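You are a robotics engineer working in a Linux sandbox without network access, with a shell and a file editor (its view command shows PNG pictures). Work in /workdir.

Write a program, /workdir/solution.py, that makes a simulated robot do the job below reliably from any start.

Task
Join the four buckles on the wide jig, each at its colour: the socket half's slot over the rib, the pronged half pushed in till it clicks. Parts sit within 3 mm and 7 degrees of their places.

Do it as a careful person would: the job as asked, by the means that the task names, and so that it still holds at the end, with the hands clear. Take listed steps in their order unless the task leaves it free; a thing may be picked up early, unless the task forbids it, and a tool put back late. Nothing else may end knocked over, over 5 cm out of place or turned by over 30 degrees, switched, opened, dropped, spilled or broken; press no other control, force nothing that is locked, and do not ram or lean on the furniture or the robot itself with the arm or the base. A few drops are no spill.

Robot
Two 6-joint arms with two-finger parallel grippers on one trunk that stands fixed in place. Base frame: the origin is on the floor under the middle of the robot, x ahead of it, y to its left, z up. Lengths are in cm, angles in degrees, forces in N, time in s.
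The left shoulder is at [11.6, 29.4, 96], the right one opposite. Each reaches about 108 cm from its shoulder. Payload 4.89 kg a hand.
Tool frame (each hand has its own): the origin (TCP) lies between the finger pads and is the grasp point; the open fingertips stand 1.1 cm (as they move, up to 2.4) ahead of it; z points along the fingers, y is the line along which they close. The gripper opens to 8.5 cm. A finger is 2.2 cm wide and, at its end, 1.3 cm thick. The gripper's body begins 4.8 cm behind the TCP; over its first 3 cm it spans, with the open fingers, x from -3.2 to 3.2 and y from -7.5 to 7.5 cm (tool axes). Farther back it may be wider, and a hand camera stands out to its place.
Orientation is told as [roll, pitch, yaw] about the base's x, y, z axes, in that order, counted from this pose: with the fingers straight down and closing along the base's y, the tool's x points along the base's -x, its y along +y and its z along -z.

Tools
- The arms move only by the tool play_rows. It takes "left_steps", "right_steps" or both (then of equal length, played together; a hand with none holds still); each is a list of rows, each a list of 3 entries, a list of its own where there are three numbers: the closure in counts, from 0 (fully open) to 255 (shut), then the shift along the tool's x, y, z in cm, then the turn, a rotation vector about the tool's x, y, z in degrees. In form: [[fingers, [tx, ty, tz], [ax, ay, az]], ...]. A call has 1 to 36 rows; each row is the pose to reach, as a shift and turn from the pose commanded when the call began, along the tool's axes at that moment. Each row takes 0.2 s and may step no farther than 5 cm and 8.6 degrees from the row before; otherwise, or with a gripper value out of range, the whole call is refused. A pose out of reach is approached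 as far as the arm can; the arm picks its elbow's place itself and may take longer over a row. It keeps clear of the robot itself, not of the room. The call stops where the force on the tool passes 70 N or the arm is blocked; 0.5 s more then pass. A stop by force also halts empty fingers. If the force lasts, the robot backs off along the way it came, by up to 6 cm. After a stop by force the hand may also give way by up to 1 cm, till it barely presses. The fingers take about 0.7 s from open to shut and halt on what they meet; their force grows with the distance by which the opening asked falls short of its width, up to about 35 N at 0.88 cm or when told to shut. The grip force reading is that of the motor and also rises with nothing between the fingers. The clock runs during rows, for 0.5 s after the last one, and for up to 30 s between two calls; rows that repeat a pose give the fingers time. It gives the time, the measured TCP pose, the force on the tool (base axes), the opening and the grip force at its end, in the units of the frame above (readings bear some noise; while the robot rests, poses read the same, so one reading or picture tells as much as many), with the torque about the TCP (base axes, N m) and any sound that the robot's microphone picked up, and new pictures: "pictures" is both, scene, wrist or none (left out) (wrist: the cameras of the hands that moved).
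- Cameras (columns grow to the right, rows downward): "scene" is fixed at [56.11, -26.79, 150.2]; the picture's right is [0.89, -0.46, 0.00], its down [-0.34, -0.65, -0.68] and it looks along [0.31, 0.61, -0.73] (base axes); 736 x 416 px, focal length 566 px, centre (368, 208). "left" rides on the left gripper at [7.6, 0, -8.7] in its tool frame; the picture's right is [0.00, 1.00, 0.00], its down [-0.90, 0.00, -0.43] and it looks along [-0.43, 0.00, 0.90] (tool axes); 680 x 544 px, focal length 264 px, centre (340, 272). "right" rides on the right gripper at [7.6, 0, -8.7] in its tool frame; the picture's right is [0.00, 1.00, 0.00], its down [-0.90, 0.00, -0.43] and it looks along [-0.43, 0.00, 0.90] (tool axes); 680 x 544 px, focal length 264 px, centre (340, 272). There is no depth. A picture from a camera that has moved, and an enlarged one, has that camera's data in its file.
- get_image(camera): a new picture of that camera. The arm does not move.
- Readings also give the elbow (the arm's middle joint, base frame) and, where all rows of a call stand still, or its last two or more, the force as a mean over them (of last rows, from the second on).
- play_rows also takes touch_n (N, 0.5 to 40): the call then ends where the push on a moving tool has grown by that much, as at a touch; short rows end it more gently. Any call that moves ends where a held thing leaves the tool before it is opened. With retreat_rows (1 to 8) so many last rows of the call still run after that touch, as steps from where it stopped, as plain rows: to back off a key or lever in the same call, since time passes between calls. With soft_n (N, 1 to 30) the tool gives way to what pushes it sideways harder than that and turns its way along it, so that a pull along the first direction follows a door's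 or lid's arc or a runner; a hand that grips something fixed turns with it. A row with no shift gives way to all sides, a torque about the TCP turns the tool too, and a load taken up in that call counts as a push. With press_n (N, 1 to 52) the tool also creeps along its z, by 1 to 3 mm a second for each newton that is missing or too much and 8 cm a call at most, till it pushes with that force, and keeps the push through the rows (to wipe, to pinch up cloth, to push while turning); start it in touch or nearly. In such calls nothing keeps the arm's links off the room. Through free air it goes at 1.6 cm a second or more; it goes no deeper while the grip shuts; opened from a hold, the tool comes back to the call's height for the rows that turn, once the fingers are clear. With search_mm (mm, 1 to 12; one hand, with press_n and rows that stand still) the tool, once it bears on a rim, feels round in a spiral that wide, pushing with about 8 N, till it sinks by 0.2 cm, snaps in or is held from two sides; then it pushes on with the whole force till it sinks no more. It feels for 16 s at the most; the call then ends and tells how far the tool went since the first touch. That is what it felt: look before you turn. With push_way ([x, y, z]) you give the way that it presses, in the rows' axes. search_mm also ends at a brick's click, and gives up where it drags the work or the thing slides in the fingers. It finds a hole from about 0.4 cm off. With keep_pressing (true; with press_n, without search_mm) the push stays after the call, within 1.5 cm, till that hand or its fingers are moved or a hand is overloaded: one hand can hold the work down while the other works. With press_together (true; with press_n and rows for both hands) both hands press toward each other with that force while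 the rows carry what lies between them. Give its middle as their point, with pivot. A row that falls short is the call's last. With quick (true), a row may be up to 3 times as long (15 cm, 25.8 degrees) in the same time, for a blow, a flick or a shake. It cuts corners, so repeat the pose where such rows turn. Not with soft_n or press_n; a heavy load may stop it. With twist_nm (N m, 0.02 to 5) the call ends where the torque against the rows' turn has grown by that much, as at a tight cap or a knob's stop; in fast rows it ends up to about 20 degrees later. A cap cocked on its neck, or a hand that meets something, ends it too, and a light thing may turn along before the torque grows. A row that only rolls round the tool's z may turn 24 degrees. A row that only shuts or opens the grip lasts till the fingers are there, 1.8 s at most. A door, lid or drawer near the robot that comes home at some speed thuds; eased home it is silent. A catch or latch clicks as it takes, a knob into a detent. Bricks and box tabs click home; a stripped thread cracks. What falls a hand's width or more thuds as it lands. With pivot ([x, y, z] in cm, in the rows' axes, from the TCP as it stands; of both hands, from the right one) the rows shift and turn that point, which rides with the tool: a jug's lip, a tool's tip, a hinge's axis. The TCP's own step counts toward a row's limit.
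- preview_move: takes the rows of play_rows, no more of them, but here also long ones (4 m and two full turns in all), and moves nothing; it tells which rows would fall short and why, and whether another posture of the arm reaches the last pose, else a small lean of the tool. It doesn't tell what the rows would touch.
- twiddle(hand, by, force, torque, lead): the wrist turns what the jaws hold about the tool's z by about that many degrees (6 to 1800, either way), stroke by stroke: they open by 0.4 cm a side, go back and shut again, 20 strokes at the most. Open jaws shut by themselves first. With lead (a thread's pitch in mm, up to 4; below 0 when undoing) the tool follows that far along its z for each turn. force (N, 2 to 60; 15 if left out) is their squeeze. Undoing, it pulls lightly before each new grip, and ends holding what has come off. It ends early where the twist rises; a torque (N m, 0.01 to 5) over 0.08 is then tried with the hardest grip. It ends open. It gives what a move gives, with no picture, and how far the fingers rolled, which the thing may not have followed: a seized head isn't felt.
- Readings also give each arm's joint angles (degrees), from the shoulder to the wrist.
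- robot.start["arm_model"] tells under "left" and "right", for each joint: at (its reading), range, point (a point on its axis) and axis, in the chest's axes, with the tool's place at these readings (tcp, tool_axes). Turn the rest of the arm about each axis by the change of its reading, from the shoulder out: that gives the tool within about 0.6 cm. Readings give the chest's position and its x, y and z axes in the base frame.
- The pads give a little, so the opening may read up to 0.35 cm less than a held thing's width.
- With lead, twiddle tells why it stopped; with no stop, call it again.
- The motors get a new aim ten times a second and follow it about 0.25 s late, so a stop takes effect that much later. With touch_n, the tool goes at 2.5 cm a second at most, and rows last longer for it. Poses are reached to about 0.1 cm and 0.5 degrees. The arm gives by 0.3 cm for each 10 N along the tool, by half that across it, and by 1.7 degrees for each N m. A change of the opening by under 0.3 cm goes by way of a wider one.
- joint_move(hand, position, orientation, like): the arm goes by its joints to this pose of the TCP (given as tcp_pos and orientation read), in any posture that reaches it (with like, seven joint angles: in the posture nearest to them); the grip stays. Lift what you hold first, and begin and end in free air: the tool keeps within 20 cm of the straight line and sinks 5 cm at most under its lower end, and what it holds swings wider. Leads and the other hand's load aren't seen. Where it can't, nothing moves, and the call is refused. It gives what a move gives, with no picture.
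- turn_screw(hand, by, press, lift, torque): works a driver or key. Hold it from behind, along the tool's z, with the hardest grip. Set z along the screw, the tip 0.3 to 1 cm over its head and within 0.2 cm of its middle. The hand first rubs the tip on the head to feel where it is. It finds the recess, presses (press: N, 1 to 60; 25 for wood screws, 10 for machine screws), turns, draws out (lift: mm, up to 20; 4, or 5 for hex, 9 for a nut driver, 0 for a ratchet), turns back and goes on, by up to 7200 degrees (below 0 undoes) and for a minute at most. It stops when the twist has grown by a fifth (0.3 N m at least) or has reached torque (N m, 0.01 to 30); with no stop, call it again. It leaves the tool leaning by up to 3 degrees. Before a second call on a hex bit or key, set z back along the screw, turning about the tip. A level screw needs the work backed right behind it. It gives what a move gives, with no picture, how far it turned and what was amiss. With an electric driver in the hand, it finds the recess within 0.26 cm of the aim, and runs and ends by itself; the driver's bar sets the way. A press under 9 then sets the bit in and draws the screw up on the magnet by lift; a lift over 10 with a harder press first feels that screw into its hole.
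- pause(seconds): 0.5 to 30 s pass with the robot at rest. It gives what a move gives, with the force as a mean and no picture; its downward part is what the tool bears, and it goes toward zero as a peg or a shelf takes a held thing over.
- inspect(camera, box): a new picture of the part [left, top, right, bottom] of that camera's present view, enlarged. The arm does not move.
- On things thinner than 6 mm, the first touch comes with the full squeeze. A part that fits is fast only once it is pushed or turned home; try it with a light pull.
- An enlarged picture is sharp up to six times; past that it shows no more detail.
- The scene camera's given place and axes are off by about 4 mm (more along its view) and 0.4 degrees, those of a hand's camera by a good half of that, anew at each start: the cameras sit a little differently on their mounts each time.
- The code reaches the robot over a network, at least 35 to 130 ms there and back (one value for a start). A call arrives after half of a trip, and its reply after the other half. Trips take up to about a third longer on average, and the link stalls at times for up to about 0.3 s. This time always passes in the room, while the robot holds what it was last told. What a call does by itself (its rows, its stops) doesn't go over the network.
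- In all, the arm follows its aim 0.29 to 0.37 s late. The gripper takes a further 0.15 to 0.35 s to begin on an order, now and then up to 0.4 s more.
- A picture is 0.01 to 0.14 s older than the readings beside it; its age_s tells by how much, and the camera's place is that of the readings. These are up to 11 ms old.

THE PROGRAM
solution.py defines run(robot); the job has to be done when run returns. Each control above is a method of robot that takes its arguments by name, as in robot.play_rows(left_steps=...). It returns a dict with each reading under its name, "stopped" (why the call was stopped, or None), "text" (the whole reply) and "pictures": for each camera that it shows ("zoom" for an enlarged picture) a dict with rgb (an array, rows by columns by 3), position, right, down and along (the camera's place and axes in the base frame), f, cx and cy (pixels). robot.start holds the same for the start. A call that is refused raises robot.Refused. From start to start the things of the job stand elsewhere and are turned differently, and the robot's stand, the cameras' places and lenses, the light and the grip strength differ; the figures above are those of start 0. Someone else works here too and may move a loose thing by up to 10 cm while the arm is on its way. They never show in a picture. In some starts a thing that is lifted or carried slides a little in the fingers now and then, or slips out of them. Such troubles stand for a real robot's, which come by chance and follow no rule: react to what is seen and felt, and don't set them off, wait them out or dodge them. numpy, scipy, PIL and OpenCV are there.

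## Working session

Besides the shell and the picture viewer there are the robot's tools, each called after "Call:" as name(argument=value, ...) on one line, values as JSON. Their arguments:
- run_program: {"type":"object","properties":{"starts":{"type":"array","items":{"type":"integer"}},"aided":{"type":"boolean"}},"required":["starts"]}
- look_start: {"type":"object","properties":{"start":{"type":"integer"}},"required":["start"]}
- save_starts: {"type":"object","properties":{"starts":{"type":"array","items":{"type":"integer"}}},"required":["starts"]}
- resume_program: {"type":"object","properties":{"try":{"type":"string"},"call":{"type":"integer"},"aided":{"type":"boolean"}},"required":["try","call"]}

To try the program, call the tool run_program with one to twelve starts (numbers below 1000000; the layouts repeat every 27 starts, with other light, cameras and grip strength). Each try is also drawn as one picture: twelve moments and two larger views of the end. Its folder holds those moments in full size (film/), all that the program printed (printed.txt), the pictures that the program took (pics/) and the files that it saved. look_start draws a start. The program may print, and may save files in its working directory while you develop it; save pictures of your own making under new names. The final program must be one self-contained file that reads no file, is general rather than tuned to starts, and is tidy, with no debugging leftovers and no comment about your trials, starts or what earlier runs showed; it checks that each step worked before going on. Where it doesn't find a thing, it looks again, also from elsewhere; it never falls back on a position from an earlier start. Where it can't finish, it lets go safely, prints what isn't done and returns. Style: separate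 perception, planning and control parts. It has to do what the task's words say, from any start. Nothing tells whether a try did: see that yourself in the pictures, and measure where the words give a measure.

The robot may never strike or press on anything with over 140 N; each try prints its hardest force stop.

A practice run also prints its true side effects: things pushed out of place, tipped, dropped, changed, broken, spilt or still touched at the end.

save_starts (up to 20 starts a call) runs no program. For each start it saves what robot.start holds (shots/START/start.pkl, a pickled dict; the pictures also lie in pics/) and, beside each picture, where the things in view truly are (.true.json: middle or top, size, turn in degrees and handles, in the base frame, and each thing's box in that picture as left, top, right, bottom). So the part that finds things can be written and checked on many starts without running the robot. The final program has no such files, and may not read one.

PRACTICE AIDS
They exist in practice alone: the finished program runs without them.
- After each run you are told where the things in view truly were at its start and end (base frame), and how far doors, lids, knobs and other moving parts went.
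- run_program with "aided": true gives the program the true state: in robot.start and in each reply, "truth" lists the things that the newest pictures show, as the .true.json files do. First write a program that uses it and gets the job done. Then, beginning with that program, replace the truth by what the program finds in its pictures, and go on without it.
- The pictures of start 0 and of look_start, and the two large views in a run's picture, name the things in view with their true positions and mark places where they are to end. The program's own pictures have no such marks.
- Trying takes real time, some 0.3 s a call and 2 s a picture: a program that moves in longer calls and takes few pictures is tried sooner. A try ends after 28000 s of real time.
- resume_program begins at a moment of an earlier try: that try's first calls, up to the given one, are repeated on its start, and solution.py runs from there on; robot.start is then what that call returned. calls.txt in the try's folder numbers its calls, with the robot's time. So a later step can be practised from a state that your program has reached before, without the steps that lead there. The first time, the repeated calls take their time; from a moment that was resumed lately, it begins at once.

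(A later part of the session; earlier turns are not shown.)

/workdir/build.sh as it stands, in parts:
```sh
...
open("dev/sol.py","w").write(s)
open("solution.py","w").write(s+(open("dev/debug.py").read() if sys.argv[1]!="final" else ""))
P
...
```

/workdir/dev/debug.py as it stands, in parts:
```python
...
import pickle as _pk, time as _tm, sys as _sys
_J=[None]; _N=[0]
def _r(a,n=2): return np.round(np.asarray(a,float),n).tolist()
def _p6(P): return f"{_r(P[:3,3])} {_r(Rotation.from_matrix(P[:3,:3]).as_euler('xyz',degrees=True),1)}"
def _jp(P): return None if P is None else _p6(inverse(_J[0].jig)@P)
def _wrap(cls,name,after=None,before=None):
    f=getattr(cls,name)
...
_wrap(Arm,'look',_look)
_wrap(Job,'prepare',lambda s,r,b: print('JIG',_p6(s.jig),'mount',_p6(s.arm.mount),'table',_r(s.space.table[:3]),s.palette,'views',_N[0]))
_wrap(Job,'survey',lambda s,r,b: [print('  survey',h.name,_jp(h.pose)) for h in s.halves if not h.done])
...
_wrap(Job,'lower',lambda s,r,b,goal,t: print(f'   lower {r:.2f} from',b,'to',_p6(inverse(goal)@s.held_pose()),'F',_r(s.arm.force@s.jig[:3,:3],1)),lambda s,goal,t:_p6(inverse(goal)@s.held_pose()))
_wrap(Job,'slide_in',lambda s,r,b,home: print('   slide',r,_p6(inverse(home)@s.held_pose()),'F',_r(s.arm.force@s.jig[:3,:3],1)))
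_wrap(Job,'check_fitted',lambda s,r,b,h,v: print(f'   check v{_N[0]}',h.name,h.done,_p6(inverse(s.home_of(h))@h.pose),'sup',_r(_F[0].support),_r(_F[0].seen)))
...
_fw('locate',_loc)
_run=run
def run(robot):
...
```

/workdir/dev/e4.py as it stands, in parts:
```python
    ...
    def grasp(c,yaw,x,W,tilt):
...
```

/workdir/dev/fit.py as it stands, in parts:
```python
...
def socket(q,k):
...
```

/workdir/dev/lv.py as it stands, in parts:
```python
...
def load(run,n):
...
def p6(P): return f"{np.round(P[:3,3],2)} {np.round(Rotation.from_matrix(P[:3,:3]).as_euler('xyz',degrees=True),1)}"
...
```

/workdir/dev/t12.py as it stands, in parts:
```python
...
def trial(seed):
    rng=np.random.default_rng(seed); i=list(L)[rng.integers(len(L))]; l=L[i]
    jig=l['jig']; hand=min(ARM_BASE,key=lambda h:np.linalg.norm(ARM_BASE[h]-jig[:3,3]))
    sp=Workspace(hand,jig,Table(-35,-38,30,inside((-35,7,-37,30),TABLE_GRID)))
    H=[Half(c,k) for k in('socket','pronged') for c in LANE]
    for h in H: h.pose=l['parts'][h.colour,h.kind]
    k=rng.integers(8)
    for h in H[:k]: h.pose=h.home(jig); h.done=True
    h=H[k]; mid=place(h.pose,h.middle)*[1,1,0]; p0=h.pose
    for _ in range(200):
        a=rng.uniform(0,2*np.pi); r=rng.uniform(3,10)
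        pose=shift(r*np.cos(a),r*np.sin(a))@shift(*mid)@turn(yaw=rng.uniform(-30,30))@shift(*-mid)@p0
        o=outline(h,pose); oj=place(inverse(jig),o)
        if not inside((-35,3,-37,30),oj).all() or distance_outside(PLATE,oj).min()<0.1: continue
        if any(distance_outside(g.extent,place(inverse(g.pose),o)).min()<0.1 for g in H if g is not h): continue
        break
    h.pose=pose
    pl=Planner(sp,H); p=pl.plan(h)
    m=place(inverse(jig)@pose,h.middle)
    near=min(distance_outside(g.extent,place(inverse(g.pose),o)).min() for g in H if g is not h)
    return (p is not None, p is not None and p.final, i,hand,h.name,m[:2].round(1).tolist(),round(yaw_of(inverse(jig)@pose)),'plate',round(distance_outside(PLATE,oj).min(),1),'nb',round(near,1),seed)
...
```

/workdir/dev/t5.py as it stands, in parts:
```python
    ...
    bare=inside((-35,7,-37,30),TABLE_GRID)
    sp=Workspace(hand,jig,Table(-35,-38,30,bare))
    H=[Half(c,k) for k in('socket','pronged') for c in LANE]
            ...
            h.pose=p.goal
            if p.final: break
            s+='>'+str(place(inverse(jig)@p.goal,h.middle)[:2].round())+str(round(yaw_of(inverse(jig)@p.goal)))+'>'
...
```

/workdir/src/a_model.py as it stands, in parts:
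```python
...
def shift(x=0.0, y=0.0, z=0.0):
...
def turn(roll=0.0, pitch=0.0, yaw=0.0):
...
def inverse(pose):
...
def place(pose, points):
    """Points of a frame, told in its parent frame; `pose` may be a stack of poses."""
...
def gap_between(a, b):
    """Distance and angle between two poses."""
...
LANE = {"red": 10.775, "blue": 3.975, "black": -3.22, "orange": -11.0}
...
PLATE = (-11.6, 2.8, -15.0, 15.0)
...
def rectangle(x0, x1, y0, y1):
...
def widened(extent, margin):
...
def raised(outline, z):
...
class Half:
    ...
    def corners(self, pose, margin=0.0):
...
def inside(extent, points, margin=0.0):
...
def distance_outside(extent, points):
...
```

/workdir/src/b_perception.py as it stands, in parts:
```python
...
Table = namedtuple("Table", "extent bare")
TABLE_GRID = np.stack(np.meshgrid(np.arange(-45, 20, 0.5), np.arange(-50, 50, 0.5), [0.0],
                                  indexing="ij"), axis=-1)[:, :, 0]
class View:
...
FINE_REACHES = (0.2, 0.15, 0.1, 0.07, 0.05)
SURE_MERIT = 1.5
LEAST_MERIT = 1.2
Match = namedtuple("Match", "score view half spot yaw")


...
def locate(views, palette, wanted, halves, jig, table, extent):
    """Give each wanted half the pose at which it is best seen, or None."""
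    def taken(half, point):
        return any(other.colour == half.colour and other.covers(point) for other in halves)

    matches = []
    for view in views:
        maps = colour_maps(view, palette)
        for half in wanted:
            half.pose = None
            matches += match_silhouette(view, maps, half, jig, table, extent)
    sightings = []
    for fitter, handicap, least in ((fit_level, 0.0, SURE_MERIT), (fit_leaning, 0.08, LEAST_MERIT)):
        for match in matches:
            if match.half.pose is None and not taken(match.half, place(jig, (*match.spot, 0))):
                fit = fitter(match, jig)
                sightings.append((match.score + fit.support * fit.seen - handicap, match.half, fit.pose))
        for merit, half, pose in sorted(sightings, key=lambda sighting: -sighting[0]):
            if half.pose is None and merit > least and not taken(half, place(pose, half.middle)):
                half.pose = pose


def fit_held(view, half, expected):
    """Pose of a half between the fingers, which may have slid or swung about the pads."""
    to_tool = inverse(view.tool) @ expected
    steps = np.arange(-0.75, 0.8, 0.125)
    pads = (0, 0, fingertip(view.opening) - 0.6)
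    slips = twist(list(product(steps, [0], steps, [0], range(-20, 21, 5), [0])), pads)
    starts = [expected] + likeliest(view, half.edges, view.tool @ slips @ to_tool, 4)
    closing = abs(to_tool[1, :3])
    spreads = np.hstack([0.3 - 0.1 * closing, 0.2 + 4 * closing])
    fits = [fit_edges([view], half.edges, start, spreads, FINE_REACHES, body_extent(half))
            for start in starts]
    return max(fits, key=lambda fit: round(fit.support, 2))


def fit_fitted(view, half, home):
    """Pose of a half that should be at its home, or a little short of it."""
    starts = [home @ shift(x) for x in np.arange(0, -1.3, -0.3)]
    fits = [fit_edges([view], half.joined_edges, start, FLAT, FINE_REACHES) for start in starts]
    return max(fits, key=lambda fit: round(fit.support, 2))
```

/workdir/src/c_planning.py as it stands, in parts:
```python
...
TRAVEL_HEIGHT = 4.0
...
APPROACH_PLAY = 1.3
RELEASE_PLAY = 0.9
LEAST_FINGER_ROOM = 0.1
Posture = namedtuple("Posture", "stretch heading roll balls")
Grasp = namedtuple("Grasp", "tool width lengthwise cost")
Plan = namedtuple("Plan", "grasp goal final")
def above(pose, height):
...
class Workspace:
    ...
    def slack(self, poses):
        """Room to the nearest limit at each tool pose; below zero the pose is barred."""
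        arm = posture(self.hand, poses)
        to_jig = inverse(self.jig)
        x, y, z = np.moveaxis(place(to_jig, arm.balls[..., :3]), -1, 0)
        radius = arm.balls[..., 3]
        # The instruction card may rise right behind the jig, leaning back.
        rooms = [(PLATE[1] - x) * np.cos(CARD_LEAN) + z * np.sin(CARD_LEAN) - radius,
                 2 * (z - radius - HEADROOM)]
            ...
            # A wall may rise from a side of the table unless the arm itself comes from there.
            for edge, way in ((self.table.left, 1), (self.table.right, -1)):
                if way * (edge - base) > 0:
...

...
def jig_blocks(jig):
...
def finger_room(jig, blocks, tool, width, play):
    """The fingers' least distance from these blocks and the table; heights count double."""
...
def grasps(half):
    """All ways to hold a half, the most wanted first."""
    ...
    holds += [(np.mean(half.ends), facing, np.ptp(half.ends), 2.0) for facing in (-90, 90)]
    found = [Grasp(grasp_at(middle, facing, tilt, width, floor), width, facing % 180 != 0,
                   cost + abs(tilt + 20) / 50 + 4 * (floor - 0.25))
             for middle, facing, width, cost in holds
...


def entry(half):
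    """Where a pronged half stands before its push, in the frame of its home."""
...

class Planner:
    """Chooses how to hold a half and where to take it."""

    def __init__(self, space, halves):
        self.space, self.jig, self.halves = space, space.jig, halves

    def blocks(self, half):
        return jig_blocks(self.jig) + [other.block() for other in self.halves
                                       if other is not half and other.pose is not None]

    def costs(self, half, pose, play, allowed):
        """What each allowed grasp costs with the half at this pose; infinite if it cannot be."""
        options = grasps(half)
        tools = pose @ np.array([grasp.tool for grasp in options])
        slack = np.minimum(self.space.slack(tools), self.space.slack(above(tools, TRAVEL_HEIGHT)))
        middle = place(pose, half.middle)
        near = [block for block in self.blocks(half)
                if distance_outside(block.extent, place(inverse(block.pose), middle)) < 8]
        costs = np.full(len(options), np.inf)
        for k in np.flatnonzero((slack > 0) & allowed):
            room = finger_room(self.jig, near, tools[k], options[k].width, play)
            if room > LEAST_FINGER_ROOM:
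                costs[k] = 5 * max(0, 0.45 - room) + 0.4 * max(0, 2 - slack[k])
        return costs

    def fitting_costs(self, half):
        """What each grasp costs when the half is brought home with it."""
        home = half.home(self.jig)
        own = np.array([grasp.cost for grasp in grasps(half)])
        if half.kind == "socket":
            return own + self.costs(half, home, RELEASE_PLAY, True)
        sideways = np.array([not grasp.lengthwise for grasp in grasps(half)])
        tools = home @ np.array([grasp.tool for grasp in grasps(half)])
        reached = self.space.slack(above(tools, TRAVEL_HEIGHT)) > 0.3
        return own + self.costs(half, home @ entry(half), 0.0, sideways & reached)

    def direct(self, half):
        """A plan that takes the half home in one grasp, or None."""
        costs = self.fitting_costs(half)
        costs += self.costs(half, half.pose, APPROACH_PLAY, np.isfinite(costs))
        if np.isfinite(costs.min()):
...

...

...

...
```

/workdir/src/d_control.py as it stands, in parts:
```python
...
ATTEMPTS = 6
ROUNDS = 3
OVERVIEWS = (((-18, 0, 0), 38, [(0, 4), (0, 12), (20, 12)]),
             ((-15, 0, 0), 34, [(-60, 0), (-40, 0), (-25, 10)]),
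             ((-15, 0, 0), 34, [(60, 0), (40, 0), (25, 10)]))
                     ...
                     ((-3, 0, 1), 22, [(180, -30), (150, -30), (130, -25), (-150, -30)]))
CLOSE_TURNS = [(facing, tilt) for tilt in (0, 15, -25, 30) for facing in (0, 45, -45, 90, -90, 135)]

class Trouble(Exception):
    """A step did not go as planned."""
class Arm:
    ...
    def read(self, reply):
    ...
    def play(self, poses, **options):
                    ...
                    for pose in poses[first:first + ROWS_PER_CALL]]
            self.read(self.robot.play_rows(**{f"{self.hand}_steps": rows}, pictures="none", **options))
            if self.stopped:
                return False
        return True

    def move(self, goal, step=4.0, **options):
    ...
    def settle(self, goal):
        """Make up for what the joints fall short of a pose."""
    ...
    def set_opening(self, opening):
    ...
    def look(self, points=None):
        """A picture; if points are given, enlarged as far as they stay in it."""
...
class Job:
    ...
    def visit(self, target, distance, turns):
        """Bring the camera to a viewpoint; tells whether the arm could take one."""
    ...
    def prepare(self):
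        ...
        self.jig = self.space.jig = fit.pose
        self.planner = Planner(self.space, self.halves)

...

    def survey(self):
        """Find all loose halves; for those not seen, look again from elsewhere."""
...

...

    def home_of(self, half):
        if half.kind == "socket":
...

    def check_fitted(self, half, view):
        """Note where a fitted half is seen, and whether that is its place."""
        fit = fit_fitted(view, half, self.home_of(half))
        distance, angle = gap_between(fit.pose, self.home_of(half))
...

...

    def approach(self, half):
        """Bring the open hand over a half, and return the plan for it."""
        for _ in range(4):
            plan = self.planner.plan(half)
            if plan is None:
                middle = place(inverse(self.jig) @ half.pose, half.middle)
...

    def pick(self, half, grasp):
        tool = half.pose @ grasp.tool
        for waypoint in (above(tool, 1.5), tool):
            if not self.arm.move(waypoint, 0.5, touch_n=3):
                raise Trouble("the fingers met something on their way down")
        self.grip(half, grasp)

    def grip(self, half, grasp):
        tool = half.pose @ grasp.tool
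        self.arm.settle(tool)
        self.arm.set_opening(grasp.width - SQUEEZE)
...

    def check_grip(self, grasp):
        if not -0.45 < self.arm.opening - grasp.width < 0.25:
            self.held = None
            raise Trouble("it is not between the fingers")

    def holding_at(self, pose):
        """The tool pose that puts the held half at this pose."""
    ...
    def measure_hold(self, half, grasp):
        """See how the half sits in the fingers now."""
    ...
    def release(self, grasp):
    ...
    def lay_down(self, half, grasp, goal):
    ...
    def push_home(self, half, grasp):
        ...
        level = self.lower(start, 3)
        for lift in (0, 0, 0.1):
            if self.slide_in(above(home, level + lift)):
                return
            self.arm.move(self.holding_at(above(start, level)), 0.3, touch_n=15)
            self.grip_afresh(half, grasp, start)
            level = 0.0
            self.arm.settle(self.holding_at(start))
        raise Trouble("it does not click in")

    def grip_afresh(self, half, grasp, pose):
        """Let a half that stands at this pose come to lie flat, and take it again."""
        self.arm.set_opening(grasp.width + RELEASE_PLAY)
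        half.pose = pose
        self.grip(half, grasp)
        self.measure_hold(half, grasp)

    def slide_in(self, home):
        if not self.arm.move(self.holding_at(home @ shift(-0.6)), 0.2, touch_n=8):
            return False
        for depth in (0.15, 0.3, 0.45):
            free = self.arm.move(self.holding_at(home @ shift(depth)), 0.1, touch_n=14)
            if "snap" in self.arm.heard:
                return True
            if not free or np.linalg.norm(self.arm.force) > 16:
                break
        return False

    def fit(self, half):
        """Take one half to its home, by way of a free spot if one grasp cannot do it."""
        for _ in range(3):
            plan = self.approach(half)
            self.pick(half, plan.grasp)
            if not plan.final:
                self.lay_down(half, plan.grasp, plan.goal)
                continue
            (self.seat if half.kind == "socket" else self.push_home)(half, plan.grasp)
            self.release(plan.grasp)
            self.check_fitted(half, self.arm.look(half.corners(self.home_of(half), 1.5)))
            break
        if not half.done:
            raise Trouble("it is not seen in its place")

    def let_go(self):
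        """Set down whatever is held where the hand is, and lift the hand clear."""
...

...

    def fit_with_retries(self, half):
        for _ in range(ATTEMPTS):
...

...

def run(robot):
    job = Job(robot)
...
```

```bash
cd /workdir; python3 - <<'E'
def sub(s,a,b):
    assert s.count(a)==1,(s.count(a),a)
    return s.replace(a,b)
p='src/b_perception.py'; s=open(p).read()
s=sub(s,'''SURE_MERIT = 1.5
LEAST_MERIT = 1.2
Match = namedtuple("Match", "score view half spot yaw")
''','''SURE_SUPPORT = 0.78
LEAST_SUPPORT = 0.5
LEAST_MERIT = 1.3
Match = namedtuple("Match", "score view half spot yaw")
Sighting = namedtuple("Sighting", "merit support half pose")
''')
a=s.index('    sightings = []'); b=s.index('def fit_held(')
s=s[:a]+'''    sightings = []
    for fitter, handicap, least in ((fit_level, 0.0, SURE_SUPPORT), (fit_leaning, 0.08, LEAST_SUPPORT)):
        for match in matches:
            if match.half.pose is None and not taken(match.half, place(jig, (*match.spot, 0))):
                fit = fitter(match, jig)
                support = fit.support * fit.seen
                sightings.append(Sighting(match.score + support - handicap, support, match.half, fit.pose))
        for merit, support, half, pose in sorted(sightings, key=lambda sighting: -sighting.merit):
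            if (half.pose is None and support > least and merit > LEAST_MERIT
                    and not taken(half, place(pose, half.middle))):
                half.pose = pose


'''+s[b:]
s=sub(s,'''def fit_fitted(view, half, home):
    """Pose of a half that should be at its home, or a little short of it."""
    starts = [home @ shift(x) for x in np.arange(0, -1.3, -0.3)]''','''def fit_in_lane(view, half, home):
    """Pose of a half that should be at its home, or short of it on its way in."""
    starts = [home @ shift(-short) for short in np.arange(0, half.front + 1, 0.3)]''')
open(p,'w').write(s)

p='src/c_planning.py'; s=open(p).read()
s=sub(s,'Grasp = namedtuple("Grasp", "tool width lengthwise cost")','Grasp = namedtuple("Grasp", "tool width lengthwise contact cost")')
s=sub(s,'''            for edge, way in ((self.table.left, 1), (self.table.right, -1)):''','''            for edge, way in zip(self.table.extent[2:], (-1, 1)):''')
s=sub(s,'''width, facing % 180 != 0,
                   cost +''','''width, facing % 180 != 0,
                   (middle, floor), cost +''')
a=s.index('class Planner:')
s=s[:a]+'''class Planner:
    """Chooses how to hold a half and where to take it.

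    `misses` lists the (half's pose, grasp's contact) of each pick that failed.
    """

    def __init__(self, space, halves, misses):
        self.space, self.jig, self.halves, self.misses = space, space.jig, halves, misses

    def others(self, half):
        return [other for other in self.halves if other is not half and other.pose is not None]

    def blocks(self, half):
        return jig_blocks(self.jig) + [other.block() for other in self.others(half)]

    def costs(self, half, pose, play, allowed):
        """What each allowed grasp costs with the half at this pose; infinite if it cannot be."""
        options = grasps(half)
        tools = pose @ np.array([grasp.tool for grasp in options])
        slack = np.minimum(self.space.slack(tools), self.space.slack(above(tools, TRAVEL_HEIGHT)))
        middle = place(pose, half.middle)
        near = [block for block in self.blocks(half)
                if distance_outside(block.extent, place(inverse(block.pose), middle)) < 8]
        costs = np.full(len(options), np.inf)
        for k in np.flatnonzero((slack > 0) & allowed):
            room = finger_room(self.jig, near, tools[k], options[k].width, play)
            if room > LEAST_FINGER_ROOM:
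                costs[k] = 5 * max(0, 0.45 - room) + 0.4 * max(0, 2 - slack[k])
        return costs

    def lifting_costs(self, half):
        """What each grasp costs with the half where it lies."""
        failed = [contact for pose, contact in self.misses if gap_between(pose, half.pose)[0] < 0.5]
        untried = np.array([grasp.contact not in failed for grasp in grasps(half)])
        own = np.array([grasp.cost for grasp in grasps(half)])
        return own + self.costs(half, half.pose, APPROACH_PLAY, untried)

    def lane_is_free(self, half):
        """Whether no other loose half lies where this one has to go."""
        home = half.home(self.jig)
        run_up = 0.0 if half.kind == "socket" else entry(half)[0, 3]
        lane = np.add(half.extent, (run_up, 0, 0, 0))
        return not any(inside(lane, place(inverse(home) @ other.pose, other.edges.points), 0.1).any()
                       for other in self.others(half) if not other.done)

    def fitting_costs(self, half):
        """What each grasp costs when the half is brought home with it."""
        home, free = half.home(self.jig), self.lane_is_free(half)
        if half.kind == "socket":
            return self.costs(half, home, RELEASE_PLAY, free)
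        sideways = np.array([not grasp.lengthwise for grasp in grasps(half)])
        tools = home @ np.array([grasp.tool for grasp in grasps(half)])
        reached = self.space.slack(above(tools, TRAVEL_HEIGHT)) > 0.3
        return self.costs(half, home @ entry(half), 0.0, sideways & reached & free)

    def direct(self, half):
        """A plan that takes the half home in one grasp, or None."""
        costs = self.lifting_costs(half) + self.fitting_costs(half)
        if np.isfinite(costs.min()):
            return Plan(grasps(half)[costs.argmin()], half.home(self.jig), True)
        return None

    def free_spots(self, half):
        """Spots of bare table in front of the jig, the roomiest and nearest first."""
        bare = cv2.distanceTransform(self.space.table.bare.astype(np.uint8), cv2.DIST_L2, 3) / 2
        spots, room = TABLE_GRID[::4, ::4].reshape(-1, 3), bare[::4, ::4].ravel()
        for block in self.blocks(half) + [half.block()]:
            local = place(inverse(block.pose) @ self.jig, spots)
            room = np.minimum(room, distance_outside(block.extent, local))
        lane = np.array([PLATE[0] - 5, LANE[half.colour] / 2, 0])
        merit = np.minimum(room, 6.0) - 0.08 * np.linalg.norm(spots - lane, axis=1)
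        wanted = (room > 4.0) & (spots[:, 0] < PLATE[0])
        return spots[wanted][np.argsort(-merit[wanted])]

    def detour(self, half):
        """A plan that lays the half on a free spot from which it can be taken home, or None."""
        lifting = self.lifting_costs(half)
        fitting = self.fitting_costs(half) + [grasp.cost for grasp in grasps(half)]
        if not np.isfinite(lifting.min() + fitting.min()):
            return None
        plans = []
        for spot in self.free_spots(half)[:60:3]:
            for yaw in (0, -25, 25, -50, 50, -90, 90):
                goal = self.jig @ shift(*spot) @ turn(yaw=yaw) @ shift(-half.middle[0])
                laying = lifting + self.costs(half, goal, RELEASE_PLAY, lifting < lifting.min() + 2)
                if np.isfinite(laying.min()):
                    onward = fitting + self.costs(half, goal, APPROACH_PLAY, fitting < fitting.min() + 1)
                    plans.append((laying.min() + onward.min() + abs(yaw) / 200, laying.argmin(), goal))
            cost, index, goal = min(plans, key=lambda plan: plan[0], default=(np.inf, None, None))
            if np.isfinite(cost):
                return Plan(grasps(half)[index], goal, False)
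        return None

    def plan(self, half):
        return self.direct(half) or self.detour(half)

    def hindrance(self, half):
        """The loose half that has to be laid aside before this one can be taken, or None."""
        if self.plan(half) is None:
            for other in self.others(half):
                rest = Planner(self.space, [kept for kept in self.halves if kept is not other], self.misses)
                if not other.done and rest.plan(half) is not None:
                    return other
        return None
'''
open(p,'w').write(s)

p='src/d_control.py'; s=open(p).read()
s=sub(s,'''            self.read(self.robot.play_rows(**{f"{self.hand}_steps": rows}, pictures="none", **options))
''','''            try:
                self.read(self.robot.play_rows(**{f"{self.hand}_steps": rows}, pictures="none", **options))
            except self.robot.Refused as refusal:
                raise Trouble(f"a move was refused: {refusal}") from refusal
''')
s=sub(s,'Planner(self.space, self.halves)','Planner(self.space, self.halves, [])')
a=s.index('    def survey(self):'); b=s.index('    def home_of(')
s=s[:a]+'''    def locate(self, views, wanted, extent):
        locate(views, self.palette, wanted, self.halves, self.jig, self.space.table, extent)

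    def survey(self):
        """Find all loose halves; for those not seen, look again from elsewhere."""
        extent = front, back, right, left = self.space.table.extent
        middle = (right + left) / 2
        wanted = [half for half in self.halves if not half.done]
        for viewpoint in OVERVIEWS:
            if wanted and self.visit(*viewpoint):
                views = [self.arm.look(place(self.jig, raised(rectangle(front, back, *side), 0)))
                         for side in ((right, middle + 5), (middle - 5, left))]
                self.locate(views, wanted, extent)
                wanted = [half for half in wanted if half.pose is None]

    def examine(self, half):
        """Look closely at a loose half; tells whether it lies where it was thought to."""
        before = half.pose
        x, y, _ = place(inverse(self.jig) @ before, half.middle)
        self.locate([self.arm.look(half.corners(before, 2.0))], [half], widened((x, x, y, y), 2.5))
        if half.pose is None:
            raise Trouble("it is no longer where it was seen")
        distance, angle = gap_between(before, half.pose)
        return distance < 0.3 and angle < 4

'''+s[b:]
s=sub(s,'fit = fit_fitted(view','fit = fit_in_lane(view')
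s=sub(s,'''    def approach(self, half):
        """Bring the open hand over a half, and return the plan for it."""
        for _ in range(4):
            plan = self.planner.plan(half)
''','''    def approach(self, half, planning):
        """Bring the open hand over a half, and return the plan for it."""
        for _ in range(4):
            plan = planning(half)
''')
s=sub(s,'''        tool = half.pose @ grasp.tool
        for waypoint in (above(tool, 1.5), tool):
            if not self.arm.move(waypoint, 0.5, touch_n=3):
                raise Trouble("the fingers met something on their way down")
        self.grip(half, grasp)
''','''        tool = half.pose @ grasp.tool
        try:
            if not all(self.arm.move(waypoint, 0.5, touch_n=3) for waypoint in (above(tool, 1.5), tool)):
                raise Trouble("the fingers met something on their way down")
            self.grip(half, grasp)
        except Trouble:
            self.planner.misses.append((half.pose, grasp.contact))
            raise
''')
s=sub(s,'''    def check_grip(self, grasp):
        if not -0.45 < self.arm.opening - grasp.width < 0.25:
''','''    def gripping(self, grasp):
        return -0.45 < self.arm.opening - grasp.width < 0.25

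    def check_grip(self, grasp):
        if not self.gripping(grasp):
''')
a=s.index('        for lift in (0, 0, 0.1):'); b=s.index('    def let_go(')
s=s[:a]+'''        for lift in (0, 0, 0.1):
            if self.slide_in(grasp, above(home, level + lift)):
                return
            self.arm.move(self.holding_at(above(start, level)), 0.3, touch_n=15)
            self.grip_afresh(half, grasp)
            level = 0.0
            self.arm.settle(self.holding_at(start))
        raise Trouble("it does not click in")

    def slide_in(self, grasp, home):
        """Push on till the catch is heard, or till something bars the way."""
        if not (self.gripping(grasp) and self.arm.move(self.holding_at(home @ shift(-0.6)), 0.2, touch_n=8)):
            return False
        for depth in np.arange(0.15, 0.8, 0.15):
            free = self.arm.move(self.holding_at(home @ shift(depth)), 0.1, touch_n=14)
            if "snap" in self.arm.heard:
                return True
            if not (free and self.gripping(grasp)) or np.linalg.norm(self.arm.force) > 16:
                break
        return False

    def grip_afresh(self, half, grasp):
        """Let a pronged half come to lie flat in its lane, and take it again where it is seen."""
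        self.arm.set_opening(grasp.width + RELEASE_PLAY)
        self.held = None
        home = self.home_of(half)
        lane = np.vstack([half.corners(pose, 1.0) for pose in (home, home @ entry(half))])
        fit = fit_in_lane(self.arm.look(lane), half, home)
        if fit.support < 0.7:
            raise Trouble("it is no longer in its lane")
        half.pose = fit.pose
        self.arm.move(half.pose @ grasp.tool, 0.3, touch_n=5)
        self.grip(half, grasp)
        self.measure_hold(half, grasp)

    def take(self, half, planning):
        """Pick a half up and put it where its plan says; tells whether that was its home."""
        plan = self.approach(half, planning)
        self.pick(half, plan.grasp)
        if plan.final:
            (self.seat if half.kind == "socket" else self.push_home)(half, plan.grasp)
            self.release(plan.grasp)
        else:
            self.lay_down(half, plan.grasp, plan.goal)
        return plan.final

    def fit(self, half):
        """Take one half to its home, by way of a free spot if one grasp cannot do it."""
        hindrance = self.planner.hindrance(half)
        if hindrance is not None:
            self.take(hindrance, self.planner.detour)
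        if any(self.take(half, self.planner.plan) for _ in range(3)):
            self.check_fitted(half, self.arm.look(half.corners(self.home_of(half), 1.5)))
        if not half.done:
            raise Trouble("it is not seen in its place")

'''+s[b:]
a=s.index('    def fit_with_retries('); b=s.index('def run(robot):')
s=s[:a]+'''    def is_due(self, half):
        """Whether a half is loose and in sight, and its socket, if it needs one, is seated."""
        ready = half.kind == "socket" or self.sockets[half.colour].done
        return ready and not half.done and half.pose is not None

    def fit_with_retries(self, half):
        for _ in range(ATTEMPTS):
            if not self.is_due(half):
                return
            try:
                self.fit(half)
            except Trouble as trouble:
                print(f"{half.name}: {trouble}")
                self.let_go()
                self.inspect_buckles()
                self.survey()

    def inspect_buckles(self):
        """Look whether all that has been fitted is still in its place."""
        seated = [colour for colour, socket in self.sockets.items() if socket.done]
        if seated and self.visit(*JIG_VIEW):
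            for colour in seated:
                pair = [half for half in self.halves if half.colour == colour and half.done]
                view = self.arm.look(np.vstack([half.corners(half.pose, 1.0) for half in pair]))
                for half in pair:
                    self.check_fitted(half, view)

    def work(self):
        self.prepare()
        for _ in range(ROUNDS):
            self.survey()
            for half in self.halves:
                self.fit_with_retries(half)
            self.inspect_buckles()
            if all(half.done for half in self.halves):
                return


'''+s[b:]
s=sub(s,'CLOSE_TURNS =','JIG_VIEW = ((-3, 0, 1), 22, [(0, 0), (0, 10), (0, 20)])\nCLOSE_TURNS =')
open(p,'w').write(s)

p='dev/debug.py'; s=open(p).read()
s=s.replace("_J=[None]; _N=[0]","_J=[None]; _N=[0]\nimport builtins as _bi\ndef _log(*a):\n    with open('log.txt','a') as f: _bi.print(*a,file=f)\ndef _both(*a): _log(*a); _bi.print(*[str(x)[:110] for x in a])")
s=s.replace(" print("," _log(").replace("[print(","[_log(")
s=s.replace("_r(s.space.table[:3])","_r(s.space.table.extent)").replace("lambda s,p,b,h: _log(f't=","lambda s,p,b,h,pl: _log(f't=").replace("lambda s,r,b,home:","lambda s,r,b,g,home:").replace("fit_fitted","fit_in_lane").replace("<1.65","<1.6")
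s=s.replace("_run=run","print=_both\n_run=run")
open(p,'w').write(s)
E
./build.sh dev; tail -50 dev/debug.py | head -5; grep -n "def _log" -A4 dev/debug.py
cd dev; sed -i 's/Table(-35,-38,30,bare)/Table((-35,4.8,-38,30),bare)/; s/Planner(sp,H)/Planner(sp,H,[])/' t5.py; sed -i 's/Table(-35,-38,30,inside((-35,7,-37,30),TABLE_GRID))/Table((-35,4.8,-38,30),inside((-35,7,-37,30),TABLE_GRID))/; s/Planner(sp,H)/Planner(sp,H,[])/' t12.py; python3 t5.py | cut -c1-220
python3 - <<'E'
from lv import *
import time
d=load('/workdir/runs/011_start4',6); vs=[d['v'],load('/workdir/runs/011_start4',7)['v']]; H=list(d['H'].values()); T=Table((-35,4.8,-38,30),None)
t=time.time(); locate(vs,d['palette'],H,H,d['jig'],T,T.extent); print(time.time()-t)
for h in H: print(h.name,p6(inverse(d['jig'])@h.pose))
E
```

```text
    def g(self,*a,**k):
        b=before(self,*a,**k) if before else None
        r=f(self,*a,**k)
        if after: after(self,r,b,*a,**k)
        return r
7:def _log(*a):
8-    with open('log.txt','a') as f: _bi.print(*a,file=f)
9-def _both(*a): _log(*a); _bi.print(*[str(x)[:110] for x in a])
10-def _r(a,n=2): return np.round(np.asarray(a,float),n).tolist()
11-def _p6(P): return f"{_r(P[:3,3])} {_r(Rotation.from_matrix(P[:3,:3]).as_euler('xyz',degrees=True),1)}"
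0 l reds:0/0/c0.4 blus:-90/-20/c2.0 blas:0/5/c0.5 oras:0/0/c1.2 redp:NONE blup:NONE blap:NONE orap:NONE 0.9
1 r reds:180/-25/c0.1 blus:-90/-25/c2.1 blas:180/-20/c0.0 oras:0/-10/c0.2 redp:NONE blup:NONE blap:NONE orap:NONE 0.9
2 r reds:180/-20/c0.0 blus:-90/-20/c2.0 blas:0/-10/c0.2 oras:180/-20/c0.0 redp:NONE blup:NONE blap:NONE orap:NONE 1.0
3 l reds:0/0/c0.4 blus:-90/-30/c2.2 blas:0/15/c0.7 oras:0/10/c0.6 redp:NONE blup:NONE blap:NONE orap:NONE 0.9
4 r reds:180/-25/c0.1 blus:180/-20/c0.0 blas:180/-20/c0.0 oras:180/-20/c0.0 redp:NONE blup:NONE blap:NONE orap:NONE 1.1
5 r reds:180/-25/c0.1 blus:180/-20/c0.0 blas:180/-20/c0.0 oras:180/-20/c0.0 redp:NONE blup:NONE blap:NONE orap:NONE 1.0
6 r reds:180/-25/c0.1 blus:180/-20/c0.0 blas:0/-10/c0.2 oras:180/-20/c0.0 redp:NONE blup:NONE blap:NONE orap:NONE 1.0
7 r reds:180/-40/c0.4 blus:180/-35/c0.3 blas:180/-20/c0.8 oras:180/-20/c0.0 redp:NONE blup:NONE blap:NONE orap:NONE 1.1
8 l reds:0/0/c0.4 blus:-90/-25/c2.1 blas:0/5/c0.5 oras:0/10/c0.6 redp:NONE blup:NONE blap:NONE orap:NONE 1.1
9 r reds:180/-45/c0.5 blus:180/-45/c0.5 blas:180/-25/c0.1 oras:180/-20/c0.0 redp:NONE blup:NONE blap:NONE orap:NONE 1.0
10 r reds:180/-40/c1.2 blus:180/-40/c0.4 blas:180/-20/c0.0 oras:180/-20/c0.0 redp:NONE blup:NONE blap:NONE orap:NONE 0.9
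11 r reds:180/-25/c0.1 blus:180/-40/c1.2 blas:180/-20/c0.0 oras:180/-20/c0.0 redp:NONE blup:NONE blap:NONE orap:NONE 0.9
12 r reds:180/-25/c0.1 blus:180/-20/c0.0 blas:0/-10/c0.2 oras:180/-20/c0.0 redp:NONE blup:NONE blap:NONE orap:NONE 0.9
13 l reds:0/10/c0.6 blus:-90/-20/c2.0 blas:0/5/c0.5 oras:0/0/c1.2 redp:NONE blup:NONE blap:NONE orap:NONE 0.8
14 r reds:0/0/c0.4 blus:180/-20/c0.0 blas:0/-10/c0.2 oras:180/-20/c0.0 redp:NONE blup:NONE blap:NONE orap:NONE 1.1
15 r reds:180/-20/c0.0 blus:180/-20/c0.0 blas:0/-10/c0.2 oras:180/-40/c0.4 redp:NONE blup:NONE blap:NONE orap:NONE 1.0
16 r reds:180/-25/c0.1 blus:-90/-25/c2.1 blas:0/-10/c0.2 oras:180/-20/c0.0 redp:NONE blup:NONE blap:NONE orap:NONE 0.9
17 r reds:180/-25/c0.1 blus:180/-45/c0.5 blas:180/-20/c0.8 oras:180/-35/c0.3 redp:NONE blup:NONE blap:NONE orap:NONE 0.9
18 r reds:180/-25/c0.1 blus:180/-45/c1.3 blas:180/-20/c0.0 oras:180/-20/c0.0 redp:NONE blup:NONE blap:NONE orap:NONE 0.9
19 l reds:0/20/c0.8 blus:-90/-25/c2.1 blas:0/5/c0.5 oras:0/10/c0.6 redp:NONE blup:NONE blap:NONE orap:NONE 0.9
20 r reds:180/-30/c0.2 blus:180/-20/c0.0 blas:180/-20/c0.0 oras:180/-20/c0.0 redp:NONE blup:NONE blap:NONE orap:NONE 1.0
21 r reds:180/-20/c0.8 blus:-90/-20/c2.0 blas:0/-20/c0.8 oras:180/-20/c0.0 redp:NONE blup:NONE blap:NONE orap:NONE 1.2
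22 r reds:180/-25/c0.1 blus:180/-20/c0.0 blas:180/-20/c0.0 oras:180/-20/c0.0 redp:NONE blup:NONE blap:NONE orap:NONE 1.0
23 r reds:180/-25/c0.1 blus:180/-25/c0.1 blas:180/-20/c0.0 oras:0/-20/c0.8 redp:NONE blup:NONE blap:NONE orap:NONE 1.0
24 r reds:180/-30/c0.2 blus:180/-45/c1.3 blas:180/-20/c0.0 oras:180/-20/c0.0 redp:NONE blup:NONE blap:NONE orap:NONE 0.8
25 r reds:180/-20/c0.0 blus:0/5/c0.5 blas:0/5/c1.3 oras:180/-20/c0.0 redp:NONE blup:NONE blap:NONE orap:NONE 1.0
26 r reds:180/-25/c0.1 blus:180/-30/c0.2 blas:180/-20/c0.0 oras:180/-20/c0.0 redp:NONE blup:NONE blap:NONE orap:NONE 0.9
12.062220811843872
red socket half [-15.65  -2.47   0.  ] [ 0.   0.  16.3]
blue socket half [-15.62  13.64   0.  ] [ 0.  0. -7.]
black socket half [-11.9  -21.11   0.  ] [  0.    0.  -21.2]
orange socket half [-18.29   4.8    0.  ] [0.  0.  2.7]
red pronged half [-27.31   2.54   0.  ] [ 0.   0.  -5.2]
blue pronged half [-27.86 -19.06   0.  ] [  0.    0.  -32.1]
black pronged half [-19.29  24.63   0.  ] [  0.    0.  -30.1]
orange pronged half [-26.79  -6.14   0.  ] [ 0.   0.  20.7]
```

```bash
cd /workdir/dev; sed -i 's/            if p.final: break/            h.done=p.final\n            if p.final: break/' t5.py; python3 t5.py | grep -c "NONE\|!"; python3 t12.py 300
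```

```text
0
0.9933333333333333 0.94
9 right blue socket half [-9.8, 22.9] 5 plate 5.7 nb 9.0 172
3 left blue socket half [-14.7, 13.1] 56 plate 0.2 nb 0.4 273
```

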